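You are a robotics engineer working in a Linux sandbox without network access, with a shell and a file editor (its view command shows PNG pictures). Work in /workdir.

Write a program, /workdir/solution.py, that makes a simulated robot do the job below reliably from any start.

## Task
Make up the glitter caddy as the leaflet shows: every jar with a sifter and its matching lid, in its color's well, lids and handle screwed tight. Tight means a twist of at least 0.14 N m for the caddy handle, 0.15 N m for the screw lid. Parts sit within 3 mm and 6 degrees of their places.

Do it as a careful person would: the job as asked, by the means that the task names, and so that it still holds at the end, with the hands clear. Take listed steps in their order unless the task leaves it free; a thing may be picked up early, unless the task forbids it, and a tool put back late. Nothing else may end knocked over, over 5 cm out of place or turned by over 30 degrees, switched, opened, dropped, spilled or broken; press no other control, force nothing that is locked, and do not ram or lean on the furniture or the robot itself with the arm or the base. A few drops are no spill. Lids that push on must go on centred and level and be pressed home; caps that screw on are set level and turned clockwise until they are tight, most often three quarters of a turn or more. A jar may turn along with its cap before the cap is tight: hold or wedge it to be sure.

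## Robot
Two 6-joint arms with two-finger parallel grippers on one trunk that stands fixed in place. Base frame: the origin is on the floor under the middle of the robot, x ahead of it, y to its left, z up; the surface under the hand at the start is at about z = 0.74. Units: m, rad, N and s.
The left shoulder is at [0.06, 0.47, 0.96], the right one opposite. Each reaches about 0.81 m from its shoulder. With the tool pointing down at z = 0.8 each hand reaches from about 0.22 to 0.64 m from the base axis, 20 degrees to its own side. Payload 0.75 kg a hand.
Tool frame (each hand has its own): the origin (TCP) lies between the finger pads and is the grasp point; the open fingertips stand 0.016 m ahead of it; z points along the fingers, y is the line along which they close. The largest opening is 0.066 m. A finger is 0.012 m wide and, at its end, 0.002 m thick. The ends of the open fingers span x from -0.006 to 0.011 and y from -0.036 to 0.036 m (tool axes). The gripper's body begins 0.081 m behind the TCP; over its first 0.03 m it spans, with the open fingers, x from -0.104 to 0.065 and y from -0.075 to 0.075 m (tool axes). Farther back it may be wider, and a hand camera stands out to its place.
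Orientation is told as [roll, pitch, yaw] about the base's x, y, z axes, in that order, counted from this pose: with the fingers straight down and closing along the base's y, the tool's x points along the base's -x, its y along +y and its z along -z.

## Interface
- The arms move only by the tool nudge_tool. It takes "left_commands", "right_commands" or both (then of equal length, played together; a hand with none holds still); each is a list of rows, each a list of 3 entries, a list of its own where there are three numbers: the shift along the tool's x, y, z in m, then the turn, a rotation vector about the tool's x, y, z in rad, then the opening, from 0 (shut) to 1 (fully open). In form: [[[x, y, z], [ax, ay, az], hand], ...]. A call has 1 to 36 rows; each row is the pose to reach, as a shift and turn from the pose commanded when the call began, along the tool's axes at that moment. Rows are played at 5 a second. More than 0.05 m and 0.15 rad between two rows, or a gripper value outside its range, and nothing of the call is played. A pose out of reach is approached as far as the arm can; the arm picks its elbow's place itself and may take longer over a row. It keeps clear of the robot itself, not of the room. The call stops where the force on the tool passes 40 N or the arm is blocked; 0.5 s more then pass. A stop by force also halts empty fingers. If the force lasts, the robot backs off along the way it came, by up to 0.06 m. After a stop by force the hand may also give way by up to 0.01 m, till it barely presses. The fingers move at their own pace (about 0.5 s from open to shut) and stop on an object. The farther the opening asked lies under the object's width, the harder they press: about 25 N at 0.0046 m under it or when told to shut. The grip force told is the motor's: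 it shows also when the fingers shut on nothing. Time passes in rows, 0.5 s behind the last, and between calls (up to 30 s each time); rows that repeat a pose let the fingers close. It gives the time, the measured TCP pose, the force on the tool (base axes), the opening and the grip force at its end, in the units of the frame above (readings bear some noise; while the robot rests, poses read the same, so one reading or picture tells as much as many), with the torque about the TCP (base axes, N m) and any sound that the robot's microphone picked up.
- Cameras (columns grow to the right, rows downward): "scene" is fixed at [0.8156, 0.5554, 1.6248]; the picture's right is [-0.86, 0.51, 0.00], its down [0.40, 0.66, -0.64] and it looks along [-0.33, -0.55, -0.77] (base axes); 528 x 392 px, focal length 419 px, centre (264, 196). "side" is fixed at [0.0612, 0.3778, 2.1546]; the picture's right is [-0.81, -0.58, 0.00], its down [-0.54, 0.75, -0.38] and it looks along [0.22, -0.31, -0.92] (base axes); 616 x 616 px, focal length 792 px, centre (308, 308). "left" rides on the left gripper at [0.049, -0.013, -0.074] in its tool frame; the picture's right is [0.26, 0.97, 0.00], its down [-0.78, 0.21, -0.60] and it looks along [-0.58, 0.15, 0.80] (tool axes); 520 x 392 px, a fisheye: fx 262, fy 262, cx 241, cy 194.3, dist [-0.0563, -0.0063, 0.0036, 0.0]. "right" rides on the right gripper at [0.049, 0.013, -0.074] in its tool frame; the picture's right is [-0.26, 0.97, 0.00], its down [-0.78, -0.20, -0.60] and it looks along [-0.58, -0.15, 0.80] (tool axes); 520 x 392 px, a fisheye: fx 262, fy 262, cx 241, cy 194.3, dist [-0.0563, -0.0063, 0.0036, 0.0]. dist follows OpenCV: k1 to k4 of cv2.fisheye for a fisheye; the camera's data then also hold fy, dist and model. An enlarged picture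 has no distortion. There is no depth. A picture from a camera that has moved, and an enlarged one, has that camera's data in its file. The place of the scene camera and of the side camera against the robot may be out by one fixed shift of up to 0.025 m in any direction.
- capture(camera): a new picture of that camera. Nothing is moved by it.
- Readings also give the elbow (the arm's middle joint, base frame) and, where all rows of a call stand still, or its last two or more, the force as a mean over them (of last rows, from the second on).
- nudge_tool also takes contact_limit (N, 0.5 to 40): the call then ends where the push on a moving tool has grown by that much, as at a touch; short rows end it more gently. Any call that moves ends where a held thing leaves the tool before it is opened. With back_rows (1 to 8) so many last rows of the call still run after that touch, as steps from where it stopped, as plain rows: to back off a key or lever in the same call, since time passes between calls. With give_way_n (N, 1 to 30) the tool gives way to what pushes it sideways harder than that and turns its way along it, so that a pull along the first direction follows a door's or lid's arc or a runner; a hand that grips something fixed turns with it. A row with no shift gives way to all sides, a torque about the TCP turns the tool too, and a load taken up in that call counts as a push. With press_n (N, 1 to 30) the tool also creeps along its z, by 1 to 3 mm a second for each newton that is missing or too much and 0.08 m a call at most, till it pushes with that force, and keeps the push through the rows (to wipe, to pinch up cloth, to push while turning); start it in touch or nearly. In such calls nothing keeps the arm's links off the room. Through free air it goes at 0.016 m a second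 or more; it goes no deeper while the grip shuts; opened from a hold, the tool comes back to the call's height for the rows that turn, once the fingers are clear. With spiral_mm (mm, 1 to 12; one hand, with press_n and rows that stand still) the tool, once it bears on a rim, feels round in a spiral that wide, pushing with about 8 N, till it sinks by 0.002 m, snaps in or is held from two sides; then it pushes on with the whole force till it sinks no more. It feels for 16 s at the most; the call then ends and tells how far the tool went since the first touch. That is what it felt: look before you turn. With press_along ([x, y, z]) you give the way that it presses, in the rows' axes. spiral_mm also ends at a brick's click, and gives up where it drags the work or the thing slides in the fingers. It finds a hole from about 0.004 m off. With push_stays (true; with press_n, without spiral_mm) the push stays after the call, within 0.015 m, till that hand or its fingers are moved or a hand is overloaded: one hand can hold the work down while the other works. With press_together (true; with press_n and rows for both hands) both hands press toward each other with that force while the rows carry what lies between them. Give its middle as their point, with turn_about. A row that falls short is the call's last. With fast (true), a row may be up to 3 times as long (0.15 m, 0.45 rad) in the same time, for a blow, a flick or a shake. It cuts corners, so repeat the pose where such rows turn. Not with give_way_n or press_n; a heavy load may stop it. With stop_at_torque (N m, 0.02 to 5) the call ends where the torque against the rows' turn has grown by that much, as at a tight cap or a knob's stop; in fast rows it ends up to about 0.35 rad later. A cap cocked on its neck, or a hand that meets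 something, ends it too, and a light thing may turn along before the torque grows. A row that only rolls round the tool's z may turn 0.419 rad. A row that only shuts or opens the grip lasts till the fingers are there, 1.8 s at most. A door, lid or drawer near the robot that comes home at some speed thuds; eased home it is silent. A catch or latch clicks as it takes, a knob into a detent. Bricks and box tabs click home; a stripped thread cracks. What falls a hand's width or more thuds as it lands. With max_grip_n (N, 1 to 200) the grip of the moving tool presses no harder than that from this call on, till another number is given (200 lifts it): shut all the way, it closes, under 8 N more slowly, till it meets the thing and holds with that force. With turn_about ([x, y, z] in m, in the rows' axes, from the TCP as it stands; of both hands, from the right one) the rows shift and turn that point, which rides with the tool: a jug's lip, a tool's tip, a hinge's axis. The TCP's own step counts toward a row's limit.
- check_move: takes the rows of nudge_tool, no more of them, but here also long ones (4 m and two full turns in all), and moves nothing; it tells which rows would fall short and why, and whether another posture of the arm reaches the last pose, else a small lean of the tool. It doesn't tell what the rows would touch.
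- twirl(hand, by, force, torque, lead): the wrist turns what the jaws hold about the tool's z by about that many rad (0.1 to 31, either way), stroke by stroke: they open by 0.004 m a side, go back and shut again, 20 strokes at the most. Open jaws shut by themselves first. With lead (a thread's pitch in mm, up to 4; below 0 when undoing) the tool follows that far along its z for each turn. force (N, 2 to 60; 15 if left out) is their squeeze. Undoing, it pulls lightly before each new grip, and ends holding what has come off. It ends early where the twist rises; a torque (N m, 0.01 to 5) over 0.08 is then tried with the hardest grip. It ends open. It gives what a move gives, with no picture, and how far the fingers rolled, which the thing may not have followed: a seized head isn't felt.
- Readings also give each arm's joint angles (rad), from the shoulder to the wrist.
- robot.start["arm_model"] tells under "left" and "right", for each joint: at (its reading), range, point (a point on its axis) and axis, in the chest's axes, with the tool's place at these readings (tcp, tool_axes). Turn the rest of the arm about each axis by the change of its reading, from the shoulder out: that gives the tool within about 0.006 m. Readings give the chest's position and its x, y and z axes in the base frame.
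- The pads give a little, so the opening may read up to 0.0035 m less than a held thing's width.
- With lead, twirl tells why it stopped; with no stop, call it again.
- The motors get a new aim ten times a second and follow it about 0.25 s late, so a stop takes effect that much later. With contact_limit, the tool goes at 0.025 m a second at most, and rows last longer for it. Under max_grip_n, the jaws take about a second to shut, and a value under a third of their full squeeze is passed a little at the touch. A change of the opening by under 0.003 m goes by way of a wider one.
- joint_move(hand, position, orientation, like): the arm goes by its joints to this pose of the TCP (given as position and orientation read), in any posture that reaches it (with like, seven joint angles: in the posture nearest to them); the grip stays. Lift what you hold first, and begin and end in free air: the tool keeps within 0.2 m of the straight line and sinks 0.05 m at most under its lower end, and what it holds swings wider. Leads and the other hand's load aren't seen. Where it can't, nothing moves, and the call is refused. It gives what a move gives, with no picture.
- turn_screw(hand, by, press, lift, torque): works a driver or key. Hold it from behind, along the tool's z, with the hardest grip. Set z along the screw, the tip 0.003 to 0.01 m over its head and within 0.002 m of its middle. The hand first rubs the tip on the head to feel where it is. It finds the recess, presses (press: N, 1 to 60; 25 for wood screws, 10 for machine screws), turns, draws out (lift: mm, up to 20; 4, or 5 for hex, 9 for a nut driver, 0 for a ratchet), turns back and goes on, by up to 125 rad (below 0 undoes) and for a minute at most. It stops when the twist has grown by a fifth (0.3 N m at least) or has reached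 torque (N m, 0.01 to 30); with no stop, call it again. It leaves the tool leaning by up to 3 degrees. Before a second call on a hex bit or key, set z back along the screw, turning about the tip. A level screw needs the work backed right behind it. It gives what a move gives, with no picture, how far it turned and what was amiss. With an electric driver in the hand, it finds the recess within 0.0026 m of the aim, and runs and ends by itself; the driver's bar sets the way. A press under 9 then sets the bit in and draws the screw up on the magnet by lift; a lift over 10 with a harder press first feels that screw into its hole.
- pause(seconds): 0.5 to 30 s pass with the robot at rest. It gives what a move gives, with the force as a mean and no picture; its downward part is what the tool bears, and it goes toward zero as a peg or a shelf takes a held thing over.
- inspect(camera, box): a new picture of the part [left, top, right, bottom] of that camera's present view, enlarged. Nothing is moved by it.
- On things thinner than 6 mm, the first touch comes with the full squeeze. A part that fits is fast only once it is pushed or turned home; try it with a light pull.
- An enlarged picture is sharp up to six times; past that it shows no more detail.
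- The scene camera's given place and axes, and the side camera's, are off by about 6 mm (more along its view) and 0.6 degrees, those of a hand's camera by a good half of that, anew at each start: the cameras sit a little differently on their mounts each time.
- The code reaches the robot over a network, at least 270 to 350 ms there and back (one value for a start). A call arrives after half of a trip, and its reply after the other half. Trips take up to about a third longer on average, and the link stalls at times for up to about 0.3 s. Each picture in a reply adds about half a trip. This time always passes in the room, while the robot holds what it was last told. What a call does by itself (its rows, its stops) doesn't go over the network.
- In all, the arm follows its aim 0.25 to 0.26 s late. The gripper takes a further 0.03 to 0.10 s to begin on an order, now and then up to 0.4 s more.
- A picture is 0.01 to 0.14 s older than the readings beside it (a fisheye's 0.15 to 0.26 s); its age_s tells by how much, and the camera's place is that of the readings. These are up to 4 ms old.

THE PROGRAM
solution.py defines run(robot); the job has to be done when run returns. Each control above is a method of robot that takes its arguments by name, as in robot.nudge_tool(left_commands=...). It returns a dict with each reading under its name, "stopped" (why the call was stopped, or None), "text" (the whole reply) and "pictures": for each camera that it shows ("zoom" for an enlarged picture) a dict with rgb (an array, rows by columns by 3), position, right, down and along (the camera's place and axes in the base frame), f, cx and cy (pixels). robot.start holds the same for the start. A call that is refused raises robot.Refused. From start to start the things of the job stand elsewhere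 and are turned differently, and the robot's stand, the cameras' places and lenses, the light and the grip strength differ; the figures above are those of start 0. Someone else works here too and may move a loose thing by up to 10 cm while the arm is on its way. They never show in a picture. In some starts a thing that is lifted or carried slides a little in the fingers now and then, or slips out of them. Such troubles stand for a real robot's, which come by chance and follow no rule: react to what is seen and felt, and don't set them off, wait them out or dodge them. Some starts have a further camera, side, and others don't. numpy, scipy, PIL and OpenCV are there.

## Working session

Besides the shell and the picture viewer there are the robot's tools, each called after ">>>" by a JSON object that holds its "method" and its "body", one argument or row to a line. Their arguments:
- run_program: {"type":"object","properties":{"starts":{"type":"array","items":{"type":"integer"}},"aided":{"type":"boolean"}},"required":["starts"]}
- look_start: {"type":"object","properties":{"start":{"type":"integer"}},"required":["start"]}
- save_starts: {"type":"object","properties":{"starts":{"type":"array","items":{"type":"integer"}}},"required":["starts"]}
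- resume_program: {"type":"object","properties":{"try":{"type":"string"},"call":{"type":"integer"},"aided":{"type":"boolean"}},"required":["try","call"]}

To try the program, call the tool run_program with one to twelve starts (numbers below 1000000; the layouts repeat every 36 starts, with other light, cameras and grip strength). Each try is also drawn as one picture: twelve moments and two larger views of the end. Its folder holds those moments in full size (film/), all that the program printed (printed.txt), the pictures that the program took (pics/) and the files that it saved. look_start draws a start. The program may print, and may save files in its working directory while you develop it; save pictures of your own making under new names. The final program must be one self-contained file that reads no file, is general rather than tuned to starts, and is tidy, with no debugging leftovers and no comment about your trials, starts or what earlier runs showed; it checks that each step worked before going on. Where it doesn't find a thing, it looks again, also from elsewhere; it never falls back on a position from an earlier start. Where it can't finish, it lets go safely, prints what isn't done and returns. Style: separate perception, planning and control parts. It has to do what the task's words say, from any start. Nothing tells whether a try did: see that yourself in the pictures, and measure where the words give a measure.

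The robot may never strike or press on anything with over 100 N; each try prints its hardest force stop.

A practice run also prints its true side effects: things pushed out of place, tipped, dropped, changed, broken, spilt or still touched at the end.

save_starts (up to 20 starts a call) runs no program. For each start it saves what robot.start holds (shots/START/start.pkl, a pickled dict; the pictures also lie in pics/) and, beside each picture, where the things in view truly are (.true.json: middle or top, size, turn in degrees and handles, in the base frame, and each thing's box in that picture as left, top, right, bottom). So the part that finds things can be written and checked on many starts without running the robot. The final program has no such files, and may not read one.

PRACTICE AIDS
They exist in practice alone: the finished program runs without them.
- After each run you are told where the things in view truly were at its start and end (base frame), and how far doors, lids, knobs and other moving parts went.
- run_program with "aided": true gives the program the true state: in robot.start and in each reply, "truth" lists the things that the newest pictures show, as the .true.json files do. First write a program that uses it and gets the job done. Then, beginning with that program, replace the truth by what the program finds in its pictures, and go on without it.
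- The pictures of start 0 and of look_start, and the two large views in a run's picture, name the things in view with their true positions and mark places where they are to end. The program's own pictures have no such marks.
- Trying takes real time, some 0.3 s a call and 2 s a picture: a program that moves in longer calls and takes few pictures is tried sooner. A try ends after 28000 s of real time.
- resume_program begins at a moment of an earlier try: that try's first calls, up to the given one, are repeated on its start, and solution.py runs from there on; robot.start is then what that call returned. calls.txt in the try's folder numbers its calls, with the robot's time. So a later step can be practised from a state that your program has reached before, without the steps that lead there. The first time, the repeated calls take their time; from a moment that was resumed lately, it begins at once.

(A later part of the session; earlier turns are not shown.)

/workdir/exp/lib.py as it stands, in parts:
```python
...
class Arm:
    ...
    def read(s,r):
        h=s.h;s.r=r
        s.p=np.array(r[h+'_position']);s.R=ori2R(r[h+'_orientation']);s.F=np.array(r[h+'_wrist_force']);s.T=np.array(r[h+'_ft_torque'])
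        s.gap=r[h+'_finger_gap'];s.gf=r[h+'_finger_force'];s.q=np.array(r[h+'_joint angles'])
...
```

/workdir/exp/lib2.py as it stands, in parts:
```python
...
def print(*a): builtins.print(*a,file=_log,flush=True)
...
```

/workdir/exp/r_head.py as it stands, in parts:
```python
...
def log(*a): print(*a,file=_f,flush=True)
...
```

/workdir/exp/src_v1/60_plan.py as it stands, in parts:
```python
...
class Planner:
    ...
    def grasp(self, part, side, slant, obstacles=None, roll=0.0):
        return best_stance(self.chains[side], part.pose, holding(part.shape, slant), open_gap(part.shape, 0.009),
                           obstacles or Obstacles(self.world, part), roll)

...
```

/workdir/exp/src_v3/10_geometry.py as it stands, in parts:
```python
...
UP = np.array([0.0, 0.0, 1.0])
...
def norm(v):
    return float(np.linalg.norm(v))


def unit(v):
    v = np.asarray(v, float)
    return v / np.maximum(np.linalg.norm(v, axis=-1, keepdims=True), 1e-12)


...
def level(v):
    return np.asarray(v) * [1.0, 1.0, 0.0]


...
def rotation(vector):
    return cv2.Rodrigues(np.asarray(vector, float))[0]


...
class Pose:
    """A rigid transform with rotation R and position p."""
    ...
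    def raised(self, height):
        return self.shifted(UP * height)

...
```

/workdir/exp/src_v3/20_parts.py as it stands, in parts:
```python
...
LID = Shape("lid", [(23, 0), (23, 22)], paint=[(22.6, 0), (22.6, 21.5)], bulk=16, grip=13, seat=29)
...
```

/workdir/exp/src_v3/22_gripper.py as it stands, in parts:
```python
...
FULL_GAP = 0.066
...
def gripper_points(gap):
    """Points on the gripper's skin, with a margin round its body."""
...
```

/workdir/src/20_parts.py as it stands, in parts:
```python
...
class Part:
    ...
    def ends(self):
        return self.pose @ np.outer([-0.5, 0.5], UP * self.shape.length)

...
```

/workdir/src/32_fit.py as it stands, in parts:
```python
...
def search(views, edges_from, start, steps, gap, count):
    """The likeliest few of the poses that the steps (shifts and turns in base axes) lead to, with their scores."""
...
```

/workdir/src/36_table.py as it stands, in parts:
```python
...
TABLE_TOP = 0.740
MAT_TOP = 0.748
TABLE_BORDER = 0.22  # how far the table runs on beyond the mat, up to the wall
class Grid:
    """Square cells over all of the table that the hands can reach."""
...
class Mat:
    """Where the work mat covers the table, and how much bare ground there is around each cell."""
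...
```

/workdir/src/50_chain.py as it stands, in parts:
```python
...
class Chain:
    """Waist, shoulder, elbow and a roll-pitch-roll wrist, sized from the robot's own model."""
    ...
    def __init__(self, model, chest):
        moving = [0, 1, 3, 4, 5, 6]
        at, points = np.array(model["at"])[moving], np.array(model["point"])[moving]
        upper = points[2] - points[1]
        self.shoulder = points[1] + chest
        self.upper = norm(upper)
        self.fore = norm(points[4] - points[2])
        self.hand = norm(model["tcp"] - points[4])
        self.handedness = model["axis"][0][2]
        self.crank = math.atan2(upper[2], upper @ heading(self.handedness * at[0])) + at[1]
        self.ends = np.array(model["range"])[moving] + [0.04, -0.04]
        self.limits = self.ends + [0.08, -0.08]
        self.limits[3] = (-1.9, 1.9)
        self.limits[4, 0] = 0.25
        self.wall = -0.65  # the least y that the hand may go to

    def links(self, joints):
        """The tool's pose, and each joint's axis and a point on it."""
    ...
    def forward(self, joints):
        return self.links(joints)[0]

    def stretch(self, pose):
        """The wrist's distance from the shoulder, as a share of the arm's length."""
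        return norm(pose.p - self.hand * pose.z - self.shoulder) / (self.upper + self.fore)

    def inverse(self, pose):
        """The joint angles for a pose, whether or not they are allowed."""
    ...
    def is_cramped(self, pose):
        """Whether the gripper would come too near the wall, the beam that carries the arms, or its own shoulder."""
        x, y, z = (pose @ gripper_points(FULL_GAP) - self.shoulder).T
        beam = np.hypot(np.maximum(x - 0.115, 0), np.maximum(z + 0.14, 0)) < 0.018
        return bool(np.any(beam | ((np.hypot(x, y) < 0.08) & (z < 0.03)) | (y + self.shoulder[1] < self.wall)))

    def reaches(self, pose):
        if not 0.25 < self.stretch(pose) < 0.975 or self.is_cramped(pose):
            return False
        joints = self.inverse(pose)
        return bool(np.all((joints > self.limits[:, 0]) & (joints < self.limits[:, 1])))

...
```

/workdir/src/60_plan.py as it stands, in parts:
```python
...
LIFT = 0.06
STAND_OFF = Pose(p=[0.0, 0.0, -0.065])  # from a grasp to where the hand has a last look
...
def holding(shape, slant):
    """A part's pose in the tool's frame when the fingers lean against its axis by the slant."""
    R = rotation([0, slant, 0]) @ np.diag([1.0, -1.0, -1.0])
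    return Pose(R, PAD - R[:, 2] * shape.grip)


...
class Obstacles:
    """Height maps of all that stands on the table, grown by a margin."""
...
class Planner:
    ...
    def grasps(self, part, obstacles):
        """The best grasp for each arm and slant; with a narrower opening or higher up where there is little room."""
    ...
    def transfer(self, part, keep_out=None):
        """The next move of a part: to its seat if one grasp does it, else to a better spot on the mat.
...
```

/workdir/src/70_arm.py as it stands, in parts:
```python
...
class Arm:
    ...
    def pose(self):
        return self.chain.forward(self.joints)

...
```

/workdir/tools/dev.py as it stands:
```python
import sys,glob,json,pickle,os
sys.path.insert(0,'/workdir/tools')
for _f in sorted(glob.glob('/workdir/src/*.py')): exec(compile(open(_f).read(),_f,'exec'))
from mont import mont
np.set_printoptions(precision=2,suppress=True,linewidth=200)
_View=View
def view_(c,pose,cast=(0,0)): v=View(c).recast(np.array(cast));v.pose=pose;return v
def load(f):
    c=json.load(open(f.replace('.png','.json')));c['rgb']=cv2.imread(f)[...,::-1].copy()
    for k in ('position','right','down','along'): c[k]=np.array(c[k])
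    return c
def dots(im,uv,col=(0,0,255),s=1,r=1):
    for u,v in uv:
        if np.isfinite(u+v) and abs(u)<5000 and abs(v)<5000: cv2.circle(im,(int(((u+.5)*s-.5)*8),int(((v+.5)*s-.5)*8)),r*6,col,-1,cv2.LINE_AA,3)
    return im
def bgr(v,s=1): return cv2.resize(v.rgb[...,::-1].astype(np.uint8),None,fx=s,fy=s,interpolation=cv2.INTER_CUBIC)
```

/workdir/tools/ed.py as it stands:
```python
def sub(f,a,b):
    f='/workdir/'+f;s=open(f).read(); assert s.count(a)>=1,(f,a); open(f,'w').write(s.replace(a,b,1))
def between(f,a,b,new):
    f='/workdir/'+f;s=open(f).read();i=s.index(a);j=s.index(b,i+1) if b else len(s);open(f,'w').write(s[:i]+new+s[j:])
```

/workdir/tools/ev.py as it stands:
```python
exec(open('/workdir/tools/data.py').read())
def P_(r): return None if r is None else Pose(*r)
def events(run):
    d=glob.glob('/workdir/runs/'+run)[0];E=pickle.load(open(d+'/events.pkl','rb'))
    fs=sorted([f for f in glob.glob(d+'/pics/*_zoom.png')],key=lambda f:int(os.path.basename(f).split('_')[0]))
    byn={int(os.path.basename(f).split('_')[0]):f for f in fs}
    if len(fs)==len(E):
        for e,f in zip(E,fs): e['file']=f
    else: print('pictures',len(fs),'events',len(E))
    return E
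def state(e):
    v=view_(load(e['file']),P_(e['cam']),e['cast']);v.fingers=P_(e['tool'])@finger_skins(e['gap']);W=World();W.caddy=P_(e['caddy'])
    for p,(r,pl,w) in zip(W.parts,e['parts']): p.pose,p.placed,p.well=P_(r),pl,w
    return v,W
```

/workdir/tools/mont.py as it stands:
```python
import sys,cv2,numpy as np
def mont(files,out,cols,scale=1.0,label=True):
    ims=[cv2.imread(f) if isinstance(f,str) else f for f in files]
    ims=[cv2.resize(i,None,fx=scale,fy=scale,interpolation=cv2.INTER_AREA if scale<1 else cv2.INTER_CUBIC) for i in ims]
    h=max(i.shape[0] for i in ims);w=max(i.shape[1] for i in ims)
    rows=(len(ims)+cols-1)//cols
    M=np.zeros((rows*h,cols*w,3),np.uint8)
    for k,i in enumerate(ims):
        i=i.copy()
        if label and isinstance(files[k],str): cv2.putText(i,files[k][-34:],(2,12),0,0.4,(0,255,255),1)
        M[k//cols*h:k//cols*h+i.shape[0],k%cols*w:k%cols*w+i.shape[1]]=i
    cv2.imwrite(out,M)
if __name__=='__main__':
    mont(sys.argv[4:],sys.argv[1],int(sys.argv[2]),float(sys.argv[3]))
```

```bash
cd /workdir && cat tools/data.py; grep -n "" runs/029_start5/log.txt | sed -n '/#296 /,/#360 /p' | cut -c1-190 | head -120
```

```text
exec(open('/workdir/tools/dev.py').read())
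def dataset(s,run='021'):
    d='/workdir/runs/%s_start%d'%(run,s);D=pickle.load(open(d+'/data.pkl','rb'))
    fs=sorted(glob.glob(d+'/pics/*.png'));fs=[f for f in fs if '/000_' not in f]
    fs=fs[len(fs)-len(D):]
    for e,f in zip(D,fs):
        c=load(f);assert norm(c['position']-e['told'])<1e-3,(f,c['position'],e['told'])
        e['pic']=c;e['view']=View(c,Pose(e['R'],e['p']));e['file']=f
    return D
import time
from functools import partial
def balance(D):
    for a in (0,1):
        idx=[i for i,d in enumerate(D) if d['tag']=='survey'];k=idx[4];part=D[:k] if a==0 else D[k:];o=[]
        for d in part:
            if d['tag']=='survey':
                A,B=d['view'].chroma;v=d['view'];m=(np.abs(A+.08)<.08)&(np.abs(B+.06)<.12)&(v.rgb.min(2)>80)&(v.rgb.max(2)<190)
                if m.sum()>9000:o.append((np.median(A[m]),np.median(B[m])))
        c=np.median(o,0)-MAT_CHROMA
        for d in part: d['view'].cast=np.float32(c)
def ident(truth):
    out=[];nj=nl=0
    for t in truth:
        n=t['name']
        if 'jar' in n: out.append((JAR,COLOURS[nj],t));nj+=1
        elif 'lid' in n: out.append((LID,COLOURS[nl],t));nl+=1
        elif n=='sifter': out.append((SIFTER,'white',t))
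        elif 'handle' in n: out.append((HANDLE,'brown',t))
    return out
def crop(v,shape,paint,pose,size=300,txt='',r=None,edges=None):
    r=r or (.065 if shape is HANDLE else .04);c=v.project(pose.p);h=r*v.scale(pose.p);s=size/2/h
    M=np.array([[s,0,size/2-s*c[0]],[0,s,size/2-s*c[1]]]);im=cv2.warpAffine(v.rgb[...,::-1].copy(),M,(size,size),flags=cv2.INTER_CUBIC)
    im=(255*(im/255)**.7).astype(np.uint8)
    for e in (edges or partial(shape_edges,shape,paint))(pose.inverse()@v.pose.p):
        for u in v.project(pose@e.points)@M[:,:2].T+M[:,2]:
            if np.abs(u).max()<3000: cv2.circle(im,tuple((u*8).astype(int)),6,(0,0,255) if e.paint else (0,255,255),-1,cv2.LINE_AA,3)
    cv2.putText(im,txt,(2,12),0,.42,(255,255,255));return im
def worldmap(W,extra=()):
    H=W.heights();im=np.zeros(Grid.SHAPE+(3,),np.uint8);im[:]=(120,170,200);im[W.mat.margin>0]=(150,140,130)
    m=W.clutter>0;im[m]=cv2.applyColorMap(np.uint8(np.clip((W.clutter-.745)/.2,0,1)*255),cv2.COLORMAP_JET)[m]
    im[H>.75]=(255,255,255);im=cv2.resize(im,None,fx=1.5,fy=1.5,interpolation=cv2.INTER_NEAREST);im=im[::-1,::-1].copy()
    def px(p): i,j=Grid.index(np.array(p));return (int((479-j)*1.5),int((269-i)*1.5))
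    for p in W.parts:
        if p.pose: cv2.putText(im,p.paint[:2]+p.shape.name[0].upper(),tuple(np.add(px(p.pose.p),(-11,4))),0,.38,(0,0,0))
    for p in extra: cv2.circle(im,px(p),2,(0,0,255),-1)
    return im
432:  #296 nudge r 18  t537 [ 341.7 -367.   834.1] q6 0.12 F [2 0 3] Tz -0.07 gap 66.0/0  
433:  #297 zoom ['pick', 'spot']
434: spot sup 1.09 vis 0.74 [ 361.2 -361.9  754.3] ax[-0.3  0.6] TRUE d[-0.4  0.1  1.7] tilt 0 yaw -105.0
435:  #298 nudge r 4  t540 [ 357.9 -363.1  803.6] q6 0.10 F [-5 -2  2] Tz -0.07 gap 54.0/0  
436:  #299 nudge r 4  t541 [ 360.7 -361.6  776.4] q6 0.11 F [1 0 3] Tz 0.05 gap 54.0/0  
437: lined [-0.4  0.1  6.8]
438:  #300 nudge r 4  t543 [ 361.  -362.7  766.7] q6 0.11 F [2 0 3] Tz -0.02 gap 54.0/0  
439:  #301 nudge r 2  t545 [ 359.8 -363.   765.3] q6 0.10 F [2 1 1] Tz -0.05 gap 34.1/33  
440:  #302 nudge r 6  t547 [ 355.3 -364.5  819.9] q6 0.09 F [ 0  0 -6] Tz 0.06 gap 34.1/33  
441:  #303 zoom ['pick', 'check_hold']
442: hold sup 1.15 vis 0.38 grip pt [-1.1 -0.1  4.4] ax [-0.   0.1] [ 356.3 -364.8  810.2] ax[0.8 1.1] TRUE d[0.5 0.  0.8] tilt 1 yaw -107.0
443:  #304 nudge r 13  t551 [ 498.6 -107.2  853.6] q6 0.17 F [0 0 3] Tz -0.02 gap 34.1/32  
444:  #305 zoom ['insert', '_bring_over']
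445: hold sup 0.82 vis 0.55 grip pt [-1.  -0.1  4.1] ax [0.9 0.1] [ 499.3 -107.   844. ] ax[0.8 0.5] TRUE d[ 1.  -0.5  1. ] tilt 1 yaw -92.0
446: caddy sup 0.80 vis 0.57 step [-0.9  0.5 -0.   0. ] TRUE d[ 1.2 -0.9 -0.7  0.4]
447: centre jar sup 0.65 vis 1.00 off seat [-1.  -0.8  0. ] TRUE d[ 1.1 -0.5 -0.7] tilt 0 yaw -56.0
448:  #306 nudge r 4  t554 [ 476.  -113.3  847.5] q6 0.19 F [11 10 -1] Tz -0.03 gap 34.1/33  
449:  #307 nudge r 4  t555 [ 475.7 -113.9  837.4] q6 0.18 F [1 2 3] Tz -0.01 gap 34.1/34  
450:  #308 nudge r 2  t556 [ 475.5 -114.3  832.8] q6 0.19 F [-5 -5  2] Tz 0.03 gap 34.1/33  
451:  #309 nudge r 2  t558 [ 476.2 -113.1  831.5] q6 0.19 F [-7 -6  0] Tz 0.03 gap 34.1/33  
452: lined [0.2 0.3 2.8]
453:  #310 nudge r 5  t560 [ 477.7 -112.4  826. ] q6 0.19 F [ 4  3 11] Tz -0.05 gap 34.1/33  
454:  #311 nudge r 4  t561 [ 473.7 -115.   832.5] q6 0.18 F [ 1  0 -5] Tz 0.02 gap 34.1/33  
455:  #312 nudge r 4  t563 [ 496.2 -110.2  850.1] q6 0.16 F [-11  -9   0] Tz 0.01 gap 34.1/33  
456:  #313 zoom ['insert', '_bring_over']
457: hold sup 0.84 vis 0.56 grip pt [-1.  -0.   4.1] ax [0.1 0.1] [ 497.  -109.7  840.6] ax[-0.4 -0.3] TRUE d[ 0.2 -0.8  0.4] tilt 1 yaw -92.0
458: caddy sup 0.81 vis 0.55 step [0.2 0.1 0.  0. ] TRUE d[ 1.  -1.  -0.7  0.4]
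459: centre jar sup 0.68 vis 1.00 off seat [-1.2 -1.2  0. ] TRUE d[ 1.2 -0.3 -0.7] tilt 0 yaw -56.0
460:  #314 nudge r 4  t565 [ 476.5 -113.7  844.1] q6 0.19 F [11 12 -2] Tz 0.01 gap 34.1/33  
461:  #315 nudge r 4  t567 [ 474.8 -113.   837.7] q6 0.18 F [-2 -3  2] Tz 0.03 gap 34.1/33  
462:  #316 nudge r 3  t569 [ 474.6 -115.   833.3] q6 0.18 F [-4 -4  0] Tz -0.02 gap 34.1/33  
463:  #317 nudge r 2  t570 [ 476.8 -113.1  832.1] q6 0.19 F [4 4 2] Tz 0.05 gap 34.1/33  
464:  #318 nudge r 2  t571 [ 475.3 -114.4  830.2] q6 0.19 F [4 4 1] Tz 0.00 gap 34.1/33  
465:  #319 nudge r 2  t572 [ 475.3 -114.4  830. ] q6 0.18 F [-4 -3  2] Tz 0.01 gap 34.1/32  
466:  #320 nudge r 2  t574 [ 475.5 -114.4  829.3] q6 0.18 F [-10  -8   1] Tz 0.03 gap 34.1/33  
467:  #321 nudge r 2  t575 [ 476.6 -112.3  828.8] q6 0.19 F [-7 -7  1] Tz -0.02 gap 34.1/34  
468: lined [0.6 1.3 0.1]
469:  #322 nudge r 5  t577 [ 477.5 -111.6  826.4] q6 0.18 F [4 3 9] Tz -0.07 gap 34.1/33  
470:  #323 nudge r 4  t578 [ 474.1 -115.   833.2] q6 0.18 F [ 1  1 -5] Tz 0.00 gap 34.1/33  
471:  #324 nudge r 4  t580 [ 499.3 -108.7  849.8] q6 0.16 F [0 0 1] Tz 0.01 gap 34.1/33  
472:  #325 zoom ['insert', '_bring_over']
473: hold sup 0.82 vis 0.54 grip pt [-1.1 -0.1  4.2] ax [0.8 0.2] [ 499.9 -108.6  840.1] ax[0.6 0.7] TRUE d[ 0.3 -0.9  0.9] tilt 0 yaw -92.0
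474: caddy sup 0.81 vis 0.57 step [ 0.1 -0.  -0.  -0. ] TRUE d[ 0.9 -0.9 -0.6  0.4]
475: centre jar sup 0.66 vis 1.00 off seat [-1.3 -1.3  0. ] TRUE d[ 1.2 -0.2 -0.6] tilt 0 yaw -56.0
476:  #326 nudge r 4  t583 [ 477.2 -113.5  844.1] q6 0.18 F [12 10 -3] Tz 0.03 gap 34.1/32  
477:  #327 nudge r 3  t584 [ 476.8 -114.1  837.2] q6 0.18 F [6 5 1] Tz -0.04 gap 34.1/33  
478: lined [-0.2 -0.3  8.5]
479:  #328 nudge r 7  t586 [ 478.2 -113.3  826.1] q6 0.18 F [1 1 8] Tz -0.06 gap 34.1/33  
480:  #329 nudge r 4  t588 [ 475.2 -115.4  833.9] q6 0.19 F [ 2  4 -4] Tz 0.01 gap 34.1/33  
481:  #330 nudge r 4  t590 [ 495.7 -109.8  850.7] q6 0.16 F [-12  -9   0] Tz 0.02 gap 34.1/33  
482:  #331 zoom ['insert', '_bring_over']
483: hold sup 0.87 vis 0.54 grip pt [-1.  -0.1  4.1] ax [0.8 0.3] [ 496.6 -109.4  841. ] ax[0.4 0.3] TRUE d[ 0.7 -0.1  1. ] tilt 1 yaw -92.0
484: caddy sup 0.82 vis 0.56 step [-0.1 -0.1  0.   0. ] TRUE d[ 1.  -0.8 -0.7  0.4]
485: centre jar sup 0.69 vis 1.00 off seat [-1.3 -1.2  0. ] TRUE d[ 1.2 -0.1 -0.7] tilt 0 yaw -56.0
486:  #332 nudge r 4  t592 [ 475.8 -113.3  844.4] q6 0.19 F [11 10 -2] Tz -0.01 gap 34.1/33  
487:  #333 nudge r 4  t594 [ 475.5 -112.6  837.4] q6 0.19 F [0 0 3] Tz 0.03 gap 34.1/33  
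488: lined [0.  0.3 8.7]
489:  #334 nudge r 6  t596 [ 476.  -112.6  826.1] q6 0.19 F [2 1 7] Tz -0.08 gap 34.1/33  
490:  #335 nudge r 4  t598 [ 473.7 -114.6  834.8] q6 0.18 F [ 6  5 -4] Tz -0.01 gap 34.1/32  
491:  #336 nudge r 4  t599 [ 495.8 -110.3  851.3] q6 0.17 F [-11  -9  -1] Tz -0.03 gap 34.1/33  
492:  #337 zoom ['insert', '_bring_over']
493: hold sup 0.84 vis 0.54 grip pt [-1.1 -0.   4.1] ax [1.1 0.3] [ 496.6 -109.9  842. ] ax[0.7 0.5] TRUE d[ 0.6 -0.7  0. ] tilt 1 yaw -92.0
494: caddy sup 0.81 vis 0.56 step [0.1 0.2 0.  0. ] TRUE d[ 0.9 -1.  -0.7  0.4]
495: centre jar sup 0.69 vis 1.00 off seat [-1.  -1.1  0. ] TRUE d[ 0.8 -0.4 -0.7] tilt 0 yaw -56.0
496:  #338 nudge r 4  t602 [ 475.6 -114.5  845.5] q6 0.18 F [11 10 -2] Tz -0.03 gap 34.1/33  
497:  #339 nudge r 4  t604 [ 475.3 -114.3  836.3] q6 0.18 F [-2 -2  2] Tz 0.03 gap 34.1/33  
498:  #340 nudge r 2  t605 [ 475.6 -115.2  834.5] q6 0.18 F [-4 -4  1] Tz 0.01 gap 34.1/33  
499:  #341 nudge r 2  t606 [ 475.  -115.7  831. ] q6 0.18 F [-8 -8  2] Tz 0.00 gap 34.1/33  
500:  #342 nudge r 2  t607 [ 477.1 -114.   832. ] q6 0.18 F [-10 -10   1] Tz 0.02 gap 34.1/33  
501:  #343 nudge r 2  t609 [ 475.8 -113.6  829.8] q6 0.19 F [5 4 0] Tz -0.03 gap 34.1/33  
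502:  #344 nudge r 2  t610 [ 475.4 -114.5  829.8] q6 0.18 F [2 3 1] Tz -0.02 gap 34.1/33  
503: lined [-0.5 -0.   1.2]
504:  #345 nudge r 5  t612 [ 476.6 -113.9  826.2] q6 0.18 F [-4 -3  6] Tz 0.02 gap 34.1/33  
505:  #346 nudge r 4  t613 [ 474.2 -116.7  834.9] q6 0.18 F [ 4  4 -3] Tz 0.00 gap 34.1/33  
506:SETBACK #346 the sifter for the pink well didn't go in sup 0.69 vis 1.00
507:  #347 nudge r 4  t615 [ 472.9 -117.9  852.3] q6 0.18 F [ 1  1 -5] Tz 0.01 gap 34.1/33  
508:  #348 zoom ['clear', 'check_hold']
509: hold sup 0.92 vis 0.58 grip pt [-1.1 -0.   4.2] ax [0.6 0.2] [ 474.2 -117.2  844. ] ax[0.1 0.1] TRUE d[ 0.  -0.2  1. ] tilt 1 yaw -92.0
510:  #349 nudge r 13  t619 [ 582.2 -323.   811.5] q6 0.28 F [2 0 3] Tz 0.00 gap 34.1/32  
511:  #350 zoom ['put_down', '_bring_over']
512: hold sup 1.03 vis 0.54 grip pt [-1.1 -0.1  4.2] ax [-0.7  0.1] [ 583.6 -323.2  802. ] ax[-1.5  0. ] TRUE d[-0.6 -0.8 -0. ] tilt 1 yaw -123.0
513:  #351 nudge r 5  t622 [ 563.4 -314.5  777.9] q6 0.30 F [1 0 3] Tz -0.01 gap 34.1/33  
514:  #352 nudge r 5  t624 [ 562.5 -315.2  765.1] q6 0.30 F [0 0 4] Tz -0.04 gap 34.1/33  
515:  #353 nudge r 2  t625 [ 562.6 -315.6  764.5] q6 0.30 F [4 2 7] Tz -0.01 gap 46.1/0  
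516:  #354 nudge r 6  t627 [ 559.4 -316.2  820. ] q6 0.29 F [ 0  0 -5] Tz 0.03 gap 46.1/0  
517:  #355 zoom ['put_down', 'spot']
518: spot sup 1.12 vis 0.80 [ 563.4 -315.2  756.2] ax[-0.6  0.3] TRUE d[-0.3 -0.7 -0.2] tilt 0 yaw -122.0
519:  #356 nudge r 12  t631 [ 399.3 -120.1  965.9] q6 0.02 F [7 8 0] Tz 0.04 gap 66.0/0  
520:  #357 zoom ['find_caddy_again', 'look']
521: caddy sup 0.85 vis 1.00 step [ 0.3 -0.6 -0.1  0.1] TRUE d[ 0.6 -0.4 -0.6  0.3]
522:  #358 nudge r 9  t635 [ 458.4 -209.5  941.9] q6 -1.10 F [10  6  0] Tz 0.04 gap 66.0/0  
523:  #359 zoom ['look_round', 'look']
524:  #360 nudge r 9  t638 [ 452.  -123.8  965.4] q6 0.02 F [-11 -10  -3] Tz 0.04 gap 66.0/0  
```

```bash
cd /workdir && sed -n '/SETBACK #561/,$p' runs/029_start5/log.txt | cut -c1-220; ls runs/029_start5; grep "CAL\|STOCK" runs/029_start5/log.txt | cut -c1-250
```

```text
SETBACK #561 the lid for the pink well is out of reach sup 0.85 vis 1.00
  #562 nudge r 17  t1007 [  25.5 -278.9  944.6] q6 -1.48 F [0 5 0] Tz 0.00 gap 66.0/0  
  #563 zoom ['look_round', 'look']
  #564 nudge r 10  t1011 [ -74.8 -239.8  962.9] q6 0.02 F [ 3 -5 -2] Tz -0.01 gap 66.0/0  
  #565 zoom ['look_round', 'look']
  #566 nudge r 10  t1014 [ -99.2 -330.7  944. ] q6 1.51 F [-5  3  2] Tz -0.09 gap 66.0/0  
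  #567 zoom ['look_round', 'look']
SETBACK #567 the lid for the pink well is out of reach sup 0.85 vis 1.00
  #568 nudge r 18  t1019 [  -5.6 -332.4  945. ] q6 -1.63 F [-1  5  2] Tz -0.04 gap 66.0/0  
  #569 zoom ['look_round', 'look']
  #570 nudge r 10  t1023 [-113.5 -330.4  963.2] q6 0.03 F [ 6 -3 -2] Tz 0.02 gap 66.0/0  
  #571 zoom ['look_round', 'look']
  #572 nudge r 15  t1028 [ 180.1 -306.6  955.8] q6 0.54 F [3 5 2] Tz -0.06 gap 66.0/0  
  #573 nudge r 14  t1031 [ 213.  -574.9  948.1] q6 1.05 F [ 5 -2  1] Tz -0.02 gap 66.0/0  
  #574 nudge r 14  t1033 [ 179.  -605.   947.1] q6 1.03 F [-4  7  1] Tz 0.18 gap 66.0/0 stopped in row 6 (right hand): the force on the tool passed its limit at 40 N (the readings are from after the stop); the commande 
SETBACK #575 stopped in row 6 (right hand): the force on the tool passed its limit at 40 N (the readings are from after the stop); the commanded pose is now the measured one sup 0.85 vis 1.00
SETBACK #575 too many tries with the lid for the pink well sup 0.85 vis 1.00
  #576 joint r 0  t1036 [ 179.2 -604.4  947.5] q6 1.03 F [1 2 3] Tz 0.11 gap 66.0/0  
  #577 nudge r 15  t1040 [ 358.2 -470.2 1016.1] q6 0.00 F [-6 -1 -4] Tz 0.01 gap 66.0/0  
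calls.txt
events.pkl
film
film.png
log.txt
map50.pkl
moves.pkl
pics
printed.txt
solution.py
CAL [526.  -50.6 769.9] ax[0. 0.] misses [0.6 0.4 0.3 0.3 0.3 0.2 0.5 0.5 0.4 0.2 0.3 0.6] [-0.8 -0.2  0.1  2.1  1.8 -0.   0.9  2.8  4.3  0.   0.1  0. ] [-1.2  0.2  0.1  2.8 -0.2  0.9  4.  -0.9  2.8 -0.1 -0.1 -0.1]
STOCK pink lid [ 749.5 -325.1  752.1] ax[0. 0.] TRUE d[-0.5  0.2 -1.1] tilt 0 yaw -27.0
STOCK gold lid [ 608.7 -233.2  759.7] ax[0. 0.] TRUE d[-0.2  0.1 -0.7] tilt 0 yaw -157.0
STOCK green lid [ 395.9 -107.6  760.5] ax[0. 0.] TRUE d[ 0.3 -0.4 -1.5] tilt 0 yaw -92.0
STOCK blue lid [ 608.8 -486.4  757.8] ax[ -2.8 -18.3] TRUE d[-0.6  0.2  0.2] tilt 19 yaw 149.0
STOCK purple lid [ 455.9 -554.8  752.1] ax[0. 0.] 
STOCK pink jar [590.9 275.6 777.5] ax[0. 0.] TRUE d[ 0.4  0.4 -1.5] tilt 0 yaw -13.0
STOCK gold jar [344.3 123.3 776.1] ax[0. 0.] TRUE d[ 0.2  1.1 -0.1] tilt 0 yaw -74.0
STOCK green jar [432.2 288.7 776.4] ax[0. 0.] TRUE d[-0.7  0.1 -0.4] tilt 0 yaw -1.0
STOCK blue jar [417.5 190.3 775.9] ax[0. 0.] TRUE d[-0.6 -0.4  0.1] tilt 0 yaw 53.0
STOCK purple jar [507.1 123.6 776.9] ax[0. 0.] TRUE d[ 0.4 -0.2 -0.9] tilt 0 yaw -55.0
STOCK white sifter [ 524.  -330.3  756.3] ax[0. 0.] TRUE d[-0.  -0.4 -0.3] tilt 0 yaw 129.0
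STOCK white sifter [ 324.  -203.4  753.8] ax[-30.3  -0.4] TRUE d[ 0.7 -0.1 -0.8] tilt 28 yaw -34.0
STOCK white sifter [ 312.  -300.2  748. ] ax[0. 0.] TRUE d[ 0.1 -0.3 -0. ] tilt 0 yaw -130.0
STOCK white sifter [385.3 -25.8 756.9] ax[0. 0.] TRUE d[ 0.4 -0.1 -0.9] tilt 0 yaw -42.0
STOCK white sifter [326.7 329.6 754.8] ax[-27.2   0.3] TRUE d[-0.1 -0.1 -1.8] tilt 27 yaw -60.0
STOCK brown handle [ 467.5 -365.7  805.4] ax[0. 0.] TRUE d[ 0.3 -0.7 -1.4] tilt 0 yaw -92.0
```

```bash
cd /workdir && cat > tools/pickstat.py <<'EOF'
import re,glob,sys,numpy as np
for run in sorted(sum([glob.glob('/workdir/runs/%s_*'%r) for r in sys.argv[1:]],[])):
    try: L=open(run+'/log.txt').read().split('\n')
    except: continue
    out={}
    cur=None
    for i,l in enumerate(L):
        if l.startswith('PICK'): cur=l.split()[3]; sl=re.search(r'slant (\S+)',l).group(1); side='L' if ' left ' in l else ''
        if "['pick', 'check_hold']" in l and L[i+1].startswith(' hold'):
            g=[float(x) for x in re.search(r'grip pt \[(.*?)\]',L[i+1]).group(1).split()]
            out.setdefault(cur,[]).append('%s%.0f,%.1f'%(side,g[0],g[2]))
        if l.startswith(' inserted') and cur=='sifter':
            out[cur][-1]+='(%s)'%re.search(r'\[(.*?)\]',l).group(1).split()[2]
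    print(run[14:]);
    for k,v in out.items(): print('  ',k,' '.join(v))
EOF
python tools/pickstat.py 027 029
```

```text
027_start112
   jar -1,7.7 L-0,8.0 L-0,8.2 -4,6.6 L-0,7.5 L-1,8.0 0,7.8
027_start72
   lid -1,7.8
   sifter -2,8.8 -3,5.9(2.4) -0,6.6(1.9) -4,5.3(0.6) L-3,9.1(3.) -1,7.9 1,7.9 -2,7.0 0,8.3 -2,6.7(1.6)
   jar L-1,6.7 0,8.1 L0,7.1 -0,7.7 L-3,9.8 L-2,6.9 L-2,6.0
027_start81
   lid 2,10.3 -1,7.4 0,7.4 -0,4.8 0,6.7 0,7.8 -0,7.9 -1,7.3
   jar L-3,9.8 L-1,5.0 L-3,5.6 L-1,8.7 L-1,6.2
   sifter 0,8.1(-1.2) -1,6.8(1.2) -2,8.2(0.3) L-2,7.0(3.4) L1,6.8(2.6)
   handle -1,8.5
027_start90
   jar -1,7.4 -0,8.1 L-1,6.5 L-1,5.9 L-2,7.5 L-0,6.6
   sifter -2,6.1(-0.1) -1,7.5(-0.3) -2,8.3(-1.5) L-0,8.7(0.9) L-1,7.1(1.5)
   lid -0,9.8 -0,7.9 -1,7.0 -2,5.3 -2,7.3 0,4.8
   handle -1,7.0
027_start95
   lid -0,6.1 -0,6.8 2,8.2 -1,7.9 -1,7.3 -0,8.5 -1,6.4 -2,6.0
   sifter 0,8.7 -1,9.0(0.) -1,8.1(0.6) 0,8.5(0.1) -2,6.3(0.5) L-4,7.7(1.1)
   jar 1,6.4 L-1,7.1 -1,9.4 L-1,10.3 L0,6.5 L-1,7.0
   handle -0,8.8
029_start0
   lid -0,8.6 2,9.2 1,6.9 -0,6.3 -0,6.4 -1,7.4
   sifter -0,9.0 -2,5.7(1.8) -1,6.9(1.) -0,10.1(3.5) L-0,9.3 2,8.8(0.4) L-1,8.8(2.5)
   jar L-4,8.5 1,10.0 L1,8.1 1,9.3 L-2,8.4 L-2,6.2 L-0,6.4
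029_start23
   lid -1,7.1 0,8.6 -2,6.3 -0,7.9 0,6.2 -1,10.7 -0,6.5 -0,6.9
   sifter -0,11.2 0,10.3(0.2) -3,5.5(2.) 1,8.7(-0.6) -2,12.3(-0.2) L-1,7.2(2.)
   jar -0,8.1 L-0,7.1 1,10.2 L-5,10.8 L1,8.3 L-1,7.9
   handle -1,10.2 0,11.4 -0,8.6
029_start4
   jar -0,7.3 L-1,6.7 L-1,9.8 -1,14.3 0,7.8 L1,8.5 L0,7.9 2,10.2 0,6.9
   sifter -0,6.4(1.5) -2,6.9(0.5) -2,11.3(-1.4) L-3,9.5(1.8) L0,8.5(1.1)
   lid -2,6.8 0,5.4 -1,5.7 2,8.1 2,7.6 -3,5.4
   handle -2,10.2 1,7.9
029_start5
   lid 2,8.5 -3,11.0 -2,5.2
   sifter -0,7.8 0,9.4 0,7.3(0.6) -1,4.4 -1,8.3(-0.2) 1,8.4(-0.3) 0,8.7(-0.1) L-0,6.7(3.5)
   jar L-1,7.5 2,10.5 L-1,5.8 1,9.9 L0,8.9 L-3,7.0 L-1,5.5
```

```bash
cd /workdir && cat tools/dev.py; cat > tools/pl.py <<'EOF'
exec(open('/workdir/tools/ev.py').read())
np.set_printoptions(precision=2,suppress=True,linewidth=200)
def planner_at(run,n):
    d=glob.glob('/workdir/runs/'+run)[0];E=events(run);e=[e for e in E if e['n']<=n][-1];v,W=state(e)
    maps=sorted(glob.glob(d+'/map*.pkl'),key=lambda f:int(os.path.basename(f)[3:-4]));M=pickle.load(open([f for f in maps if int(os.path.basename(f)[3:-4])<=n][-1],'rb'))
    W.clutter=np.float64(M['clutter']);m=Mat.__new__(Mat);m.margin=np.float64(M['margin']);m.openness=np.float64(M['openness']);m.corner=Grid.POINTS[m.margin>0].min(0);m.ground=np.where(m.margin>0,MAT_TOP,TABLE_TOP);W.mat=m
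    st=pickle.load(open('/workdir/shots/0/start.pkl','rb'))
    ch={s:Chain(st['arm_model'][s],np.round(st['chest position'],3)) for s in SIDES}
    for c in ch.values(): c.wall=m.corner[1]-TABLE_BORDER
    return W,Planner(W,ch),e
EOF
cat > /tmp/t.py <<'EOF'
exec(open('/workdir/tools/pl.py').read())
W,P,e=planner_at('029_start5',518)
lid=W.lids[0];c=P.chains['right'];print(lid.pose.p,c.upper,c.fore,c.hand,c.shoulder,c.limits)
for g in P.grasps(lid,Obstacles(W,lid)): print(g.side,np.degrees(g.slant),g.cost)
for sl in (30,38,42,46,50,55,65):
  for sg in (1,-1):
    h=holding(LID,np.radians(sl*sg))
    for turn in np.arange(24)*math.pi/12:
        t=lid.pose@Pose(rotation(UP*turn))@h.inverse()
        if c.stretch(t)<1.0: print(sl*sg,'%.0f'%np.degrees(turn),'%.3f'%c.stretch(t),c.inverse(t),[c.reaches(x) for x in (t,t.raised(LIFT),t@STAND_OFF)])
EOF
python /tmp/t.py | head -70
```

```text
import sys,glob,json,pickle,os
sys.path.insert(0,'/workdir/tools')
for _f in sorted(glob.glob('/workdir/src/*.py')): exec(compile(open(_f).read(),_f,'exec'))
from mont import mont
np.set_printoptions(precision=2,suppress=True,linewidth=200)
_View=View
def view_(c,pose,cast=(0,0)): v=View(c).recast(np.array(cast));v.pose=pose;return v
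def load(f):
    c=json.load(open(f.replace('.png','.json')));c['rgb']=cv2.imread(f)[...,::-1].copy()
    for k in ('position','right','down','along'): c[k]=np.array(c[k])
    return c
def dots(im,uv,col=(0,0,255),s=1,r=1):
    for u,v in uv:
        if np.isfinite(u+v) and abs(u)<5000 and abs(v)<5000: cv2.circle(im,(int(((u+.5)*s-.5)*8),int(((v+.5)*s-.5)*8)),r*6,col,-1,cv2.LINE_AA,3)
    return im
def bgr(v,s=1): return cv2.resize(v.rgb[...,::-1].astype(np.uint8),None,fx=s,fy=s,interpolation=cv2.INTER_CUBIC)
[ 0.75 -0.33  0.75] 0.3058784889461827 0.3000154329363741 0.19972128078900359 [ 0.06 -0.47  0.96] [[-2.93  2.93]
 [-1.7   1.1 ]
 [ 0.15  2.99]
 [-1.9   1.9 ]
 [ 0.25  2.08]
 [-2.93  2.93]]
30 180 0.996 [ 0.24  1.33  0.38 -0.15  0.93  0.3 ] [False, False, True]
30 195 0.992 [ 0.2   1.29  0.45  0.04  0.88 -0.08] [False, False, True]
-30 0 0.996 [ 0.24  1.33  0.38 -0.15  0.93 -2.84] [False, False, True]
-30 15 0.992 [0.2  1.29 0.45 0.04 0.88 3.06] [False, False, False]
38 165 0.981 [ 0.31  1.25  0.59 -0.49  0.78  0.83] [False, False, True]
38 180 0.959 [ 0.25  1.16  0.77 -0.29  0.58  0.44] [False, True, True]
38 195 0.954 [ 0.19  1.14  0.81  0.08  0.53 -0.12] [False, True, True]
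38 210 0.966 [ 0.14  1.19  0.72  0.39  0.65 -0.63] [False, True, True]
38 225 0.994 [ 0.09  1.34  0.41  0.52  0.92 -0.91] [False, False, True]
-38 0 0.959 [ 0.25  1.16  0.77 -0.29  0.58 -2.7 ] [False, True, True]
-38 15 0.954 [0.19 1.14 0.81 0.08 0.53 3.02] [False, False, False]
-38 30 0.966 [0.14 1.19 0.72 0.39 0.65 2.51] [False, True, True]
-38 45 0.994 [0.09 1.34 0.41 0.52 0.92 2.23] [False, False, True]
-38 345 0.981 [ 0.31  1.25  0.59 -0.49  0.78 -2.32] [False, False, True]
42 165 0.967 [ 0.32  1.2   0.71 -0.62  0.67  0.96] [False, True, True]
42 180 0.942 [ 0.26  1.13  0.88 -0.4   0.45  0.56] [False, True, True]
42 195 0.937 [ 0.19  1.11  0.91  0.12  0.39 -0.16] [False, True, True]
42 210 0.950 [ 0.13  1.15  0.83  0.53  0.53 -0.77] [False, True, True]
42 225 0.982 [ 0.08  1.27  0.58  0.65  0.8  -1.05] [False, False, True]
-42 0 0.942 [ 0.26  1.13  0.88 -0.4   0.45 -2.58] [False, True, True]
-42 15 0.937 [0.19 1.11 0.91 0.12 0.39 2.98] [False, False, True]
-42 30 0.950 [0.13 1.15 0.83 0.53 0.53 2.38] [False, True, True]
-42 45 0.982 [0.08 1.27 0.58 0.65 0.8  2.09] [False, False, True]
-42 345 0.967 [ 0.32  1.2   0.71 -0.62  0.67 -2.18] [False, True, True]
46 150 0.997 [ 0.37  1.4   0.34 -0.75  0.97  1.2 ] [False, False, True]
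46 165 0.954 [ 0.33  1.18  0.81 -0.79  0.6   1.13] [False, True, True]
46 180 0.927 [ 0.26  1.1   0.96 -0.59  0.34  0.75] [False, True, True]
46 195 0.921 [ 0.19  1.09  1.    0.2   0.26 -0.24] [True, True, False]
46 210 0.936 [ 0.12  1.13  0.92  0.72  0.44 -0.96] [False, True, True]
46 225 0.970 [ 0.07  1.24  0.69  0.79  0.73 -1.2 ] [False, False, True]
-46 0 0.927 [ 0.26  1.1   0.96 -0.59  0.34 -2.4 ] [False, True, True]
-46 15 0.921 [0.19 1.09 1.   0.2  0.26 2.9 ] [True, False, False]
-46 30 0.936 [0.12 1.13 0.92 0.72 0.44 2.18] [False, True, True]
-46 45 0.970 [0.07 1.24 0.69 0.79 0.73 1.95] [False, False, True]
-46 330 0.997 [ 0.37  1.4   0.34 -0.75  0.97 -1.94] [False, False, True]
-46 345 0.954 [ 0.33  1.18  0.81 -0.79  0.6  -2.01] [False, True, True]
50 150 0.989 [ 0.39  1.35  0.49 -0.88  0.9   1.34] [False, False, True]
50 165 0.943 [ 0.34  1.16  0.88 -0.98  0.54  1.32] [False, True, True]
50 180 0.914 [ 0.27  1.09  1.03 -0.9   0.26  1.06] [True, True, False]
50 195 0.907 [ 0.19  1.08  1.06  0.4   0.14 -0.44] [False, False, False]
50 210 0.923 [ 0.12  1.11  0.98  0.98  0.37 -1.22] [False, True, True]
50 225 0.960 [ 0.06  1.22  0.76  0.95  0.68 -1.35] [False, True, True]
-50 0 0.914 [ 0.27  1.09  1.03 -0.9   0.26 -2.08] [True, True, False]
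-50 15 0.907 [0.19 1.08 1.06 0.4  0.14 2.7 ] [False, False, False]
-50 30 0.923 [0.12 1.11 0.98 0.98 0.37 1.92] [False, True, True]
-50 45 0.960 [0.06 1.22 0.76 0.95 0.68 1.79] [False, True, True]
-50 330 0.989 [ 0.39  1.35  0.49 -0.88  0.9  -1.8 ] [False, False, True]
-50 345 0.943 [ 0.34  1.16  0.88 -0.98  0.54 -1.82] [False, True, True]
55 150 0.982 [ 0.4   1.33  0.58 -1.05  0.86  1.5 ] [False, False, True]
55 165 0.931 [ 0.35  1.16  0.94 -1.25  0.52  1.59] [False, True, True]
55 180 0.900 [ 0.27  1.09  1.1  -1.51  0.22  1.67] [False, False, False]
55 195 0.893 [ 0.19  1.07  1.13  1.9   0.06 -1.95] [False, False, False]
55 210 0.910 [ 0.11  1.11  1.05  1.39  0.34 -1.62] [False, True, True]
55 225 0.950 [ 0.04  1.21  0.83  1.17  0.65 -1.56] [False, True, True]
-55 0 0.900 [ 0.27  1.09  1.1  -1.51  0.22 -1.48] [False, False, False]
-55 15 0.893 [0.19 1.07 1.13 1.9  0.06 1.2 ] [False, False, False]
-55 30 0.910 [0.11 1.11 1.05 1.39 0.34 1.52] [False, True, True]
-55 45 0.950 [0.04 1.21 0.83 1.17 0.65 1.58] [False, True, True]
-55 330 0.982 [ 0.4   1.33  0.58 -1.05  0.86 -1.64] [False, False, True]
-55 345 0.931 [ 0.35  1.16  0.94 -1.25  0.52 -1.55] [False, True, True]
65 150 0.973 [ 0.43  1.35  0.66 -1.36  0.86  1.78] [False, False, False]
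65 165 0.916 [ 0.37  1.18  1.02 -1.74  0.57  2.07] [False, True, True]
65 180 0.881 [ 0.28  1.11  1.18 -2.36  0.37  2.52] [False, False, False]
65 195 0.873 [ 0.19  1.1   1.21  2.92  0.31 -2.96] [False, False, False]
```

```bash
cd /workdir && cat > /tmp/e.py <<'EOF'
exec(open('/workdir/tools/ed.py').read())
sub('src/50_chain.py','''        self.limits[3] = (-1.9, 1.9)
''','''        self.limits[1, 1] = self.ends[1, 1] = self.ends[1, 1] + 0.02
        self.limits[3] = (-1.9, 1.9)
''')
EOF
python /tmp/e.py; cat > /tmp/t.py <<'EOF'
exec(open('/workdir/tools/pl.py').read())
W,P,e=planner_at('029_start5',518)
lid=W.lids[0];c=P.chains['right']
T=P.transfer(lid);print(T and (T.cost,np.degrees(T.grasp.slant),T.goal.p,T.seats))
u=unit(level(lid.pose.p-c.shoulder));W.clutter*=0
for r in np.arange(.66,.76,.005):
    lid.pose=Pose(p=level(c.shoulder)+r*u+UP*.751)
    print('%.3f'%r,[(round(np.degrees(g.slant)),round(g.cost,1)) for g in P.grasps(lid,Obstacles(W,lid)) if g.cost<6])
R=[]
for d in sorted(glob.glob('/workdir/shots/*'),key=lambda d:int(d.split('/')[-1])):
    f=glob.glob(d+'/pics/*scene.true.json') or glob.glob(d+'/*scene*.true.json')
    if not f: continue
    T=json.load(open(f[0]));T=T['things'] if isinstance(T,dict) else T
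    for t in T:
        if any(k in t['name'] for k in('jar','lid','sifter','handle')):
            p=np.array(t['centre']);R.append((round(min(norm(level(p-ch.shoulder)) for ch in P.chains.values()),3),d.split('/')[-1],t['name'],p))
for r in sorted(R,key=lambda r:-r[0])[:14]: print(r)
print(sorted({int(r[1])%36 for r in R}))
EOF
python /tmp/t.py | head -70
```

```text
(np.float64(6.574495034990696), np.float64(38.0), array([ 0.57, -0.34,  0.76]), False)
0.660 [(30, np.float64(0.1)), (-30, np.float64(0.3)), (38, np.float64(0.2)), (-38, np.float64(0.4)), (46, np.float64(0.5)), (-46, np.float64(2.2))]
0.665 [(30, np.float64(0.1)), (-30, np.float64(0.3)), (38, np.float64(0.2)), (-38, np.float64(0.4)), (46, np.float64(0.5)), (-46, np.float64(2.2))]
0.670 [(30, np.float64(0.2)), (-30, np.float64(0.4)), (38, np.float64(0.2)), (-38, np.float64(0.4)), (46, np.float64(0.5)), (-46, np.float64(2.2))]
0.675 [(30, np.float64(0.2)), (-30, np.float64(0.4)), (38, np.float64(0.2)), (-38, np.float64(0.4)), (46, np.float64(0.4)), (-46, np.float64(2.2))]
0.680 [(30, np.float64(0.3)), (-30, np.float64(0.5)), (38, np.float64(0.2)), (-38, np.float64(0.4)), (46, np.float64(0.4)), (-46, np.float64(2.2))]
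0.685 [(30, np.float64(0.4)), (-30, np.float64(0.6)), (38, np.float64(0.2)), (-38, np.float64(0.4)), (46, np.float64(0.4)), (-46, np.float64(2.2))]
0.690 [(30, np.float64(0.4)), (38, np.float64(0.2)), (-38, np.float64(0.4)), (46, np.float64(0.4)), (-46, np.float64(2.2))]
0.695 [(38, np.float64(0.3)), (-38, np.float64(0.5)), (46, np.float64(0.4)), (-46, np.float64(2.2))]
0.700 [(38, np.float64(0.4)), (-38, np.float64(0.5)), (46, np.float64(0.4)), (-46, np.float64(2.2))]
0.705 [(38, np.float64(0.4)), (-38, np.float64(0.6)), (46, np.float64(0.4)), (-46, np.float64(2.2)), (55, np.float64(2.6))]
0.710 [(38, np.float64(0.5)), (46, np.float64(0.4)), (-46, np.float64(2.2))]
0.715 [(46, np.float64(0.5)), (-46, np.float64(2.3))]
0.720 [(46, np.float64(0.6)), (-46, np.float64(2.3)), (55, np.float64(1.8))]
0.725 [(55, np.float64(1.9))]
0.730 []
0.735 []
0.740 []
0.745 []
0.750 []
0.755 []
(0.709, '5', 'screw lid', array([ 0.75, -0.32,  0.75]))
(0.709, '113', 'screw lid', array([ 0.75, -0.32,  0.75]))
(0.683, '18', 'screw lid', array([ 0.72, -0.31,  0.75]))
(0.683, '700002', 'screw lid', array([ 0.72, -0.31,  0.75]))
(0.679, '1', 'sifter', array([0.63, 0.1 , 0.76]))
(0.679, '37', 'sifter', array([0.63, 0.1 , 0.76]))
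(0.679, '5005', 'sifter', array([0.63, 0.1 , 0.76]))
(0.678, '7', 'sifter', array([0.63, 0.1 , 0.76]))
(0.678, '24', 'sealed glitter jar', array([0.69, 0.22, 0.77]))
(0.667, '20', 'screw lid', array([ 0.72, -0.35,  0.75]))
(0.665, '24', 'screw lid', array([ 0.71, -0.33,  0.75]))
(0.662, '25', 'sifter', array([ 0.63, -0.13,  0.76]))
(0.662, '31', 'screw lid', array([ 0.7 , -0.32,  0.75]))
(0.662, '1003', 'screw lid', array([ 0.7 , -0.32,  0.75]))
[0, 1, 2, 3, 4, 5, 6, 7, 8, 9, 10, 11, 12, 13, 14, 15, 16, 17, 18, 19, 20, 21, 22, 23, 24, 25, 26, 27, 28, 29, 30, 31, 32, 33, 34, 35]
```

```bash
cd /workdir && cat > /tmp/t.py <<'EOF'
exec(open('/workdir/tools/pl.py').read())
W,P,e=planner_at('029_start5',518)
c=P.chains['right'];print('wall',c.wall,W.mat.corner)
M=pickle.load(open('runs/029_start5/moves.pkl','rb'))
for m in M:
    if 571<m[0]<577:
        t,ax,pv=c.links(m[6]);print(m[0],m[6],'cmd',m[5],t.p,t.z,'elbow',pv[2],'wrist',pv[3],'min y',(t@gripper_points(FULL_GAP))[:,1].min(),c.is_cramped(t))
        t=c.forward(m[5]);print('   goal',t.p,(t@gripper_points(FULL_GAP))[:,1].min())
EOF
python /tmp/t.py; ls runs/029_start5/film; grep -n "^57[2-6]" runs/029_start5/calls.txt | cut -c1-300
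```

```text
wall -0.697 [ 0.33 -0.48  0.  ]
572 [ 1.04 -0.3   2.26 -0.13  1.37  0.54] cmd [ 1.04 -0.31  2.26 -0.13  1.36  0.54] [ 0.19 -0.3   0.96] [ 0.02 -0.22 -0.97] elbow [ 0.04 -0.5   1.26] wrist [ 0.18 -0.26  1.15] min y -0.36533807084331776 False
   goal [ 0.19 -0.3   0.96] -0.3669395100498346
573 [-0.38 -0.39  2.37 -0.23  1.31  1.05] cmd [-0.39 -0.4   2.37 -0.23  1.31  1.05] [ 0.22 -0.58  0.95] [-0.21 -0.15 -0.97] elbow [ 0.01 -0.45  1.26] wrist [ 0.26 -0.55  1.14] min y -0.6847689920401985 False
   goal [ 0.22 -0.58  0.95] -0.6860204036580895
574 [-0.61 -0.43  2.4  -0.24  1.29  1.03] cmd [-1.83 -0.49  2.48 -0.34  1.25  1.56] [ 0.18 -0.61  0.95] [-0.22 -0.12 -0.97] elbow [ 0.   -0.43  1.26] wrist [ 0.23 -0.59  1.14] min y -0.7147589634063322 True
   goal [-0.04 -0.62  0.94] -0.7158336890136658
576 [-0.61 -0.43  2.4  -0.24  1.3   1.03] cmd [-0.61 -0.43  2.4  -0.24  1.3   1.03] [ 0.18 -0.61  0.95] [-0.22 -0.12 -0.97] elbow [ 0.   -0.43  1.26] wrist [ 0.23 -0.59  1.14] min y -0.714624910904585 True
   goal [ 0.18 -0.61  0.95] -0.7152216710026252
00_0s.png
01_36s.png
02_80s.png
03_129s.png
04_183s.png
05_254s.png
06_354s.png
07_486s.png
08_673s.png
09_789s.png
10_923s.png
11_1040s.png
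572:572 1027.6 s nudge_tool
573:573 1031.3 s nudge_tool
574:574 1033.3 s nudge_tool
575:575 1035.1 s pause
576:576 1036.3 s joint_move
```

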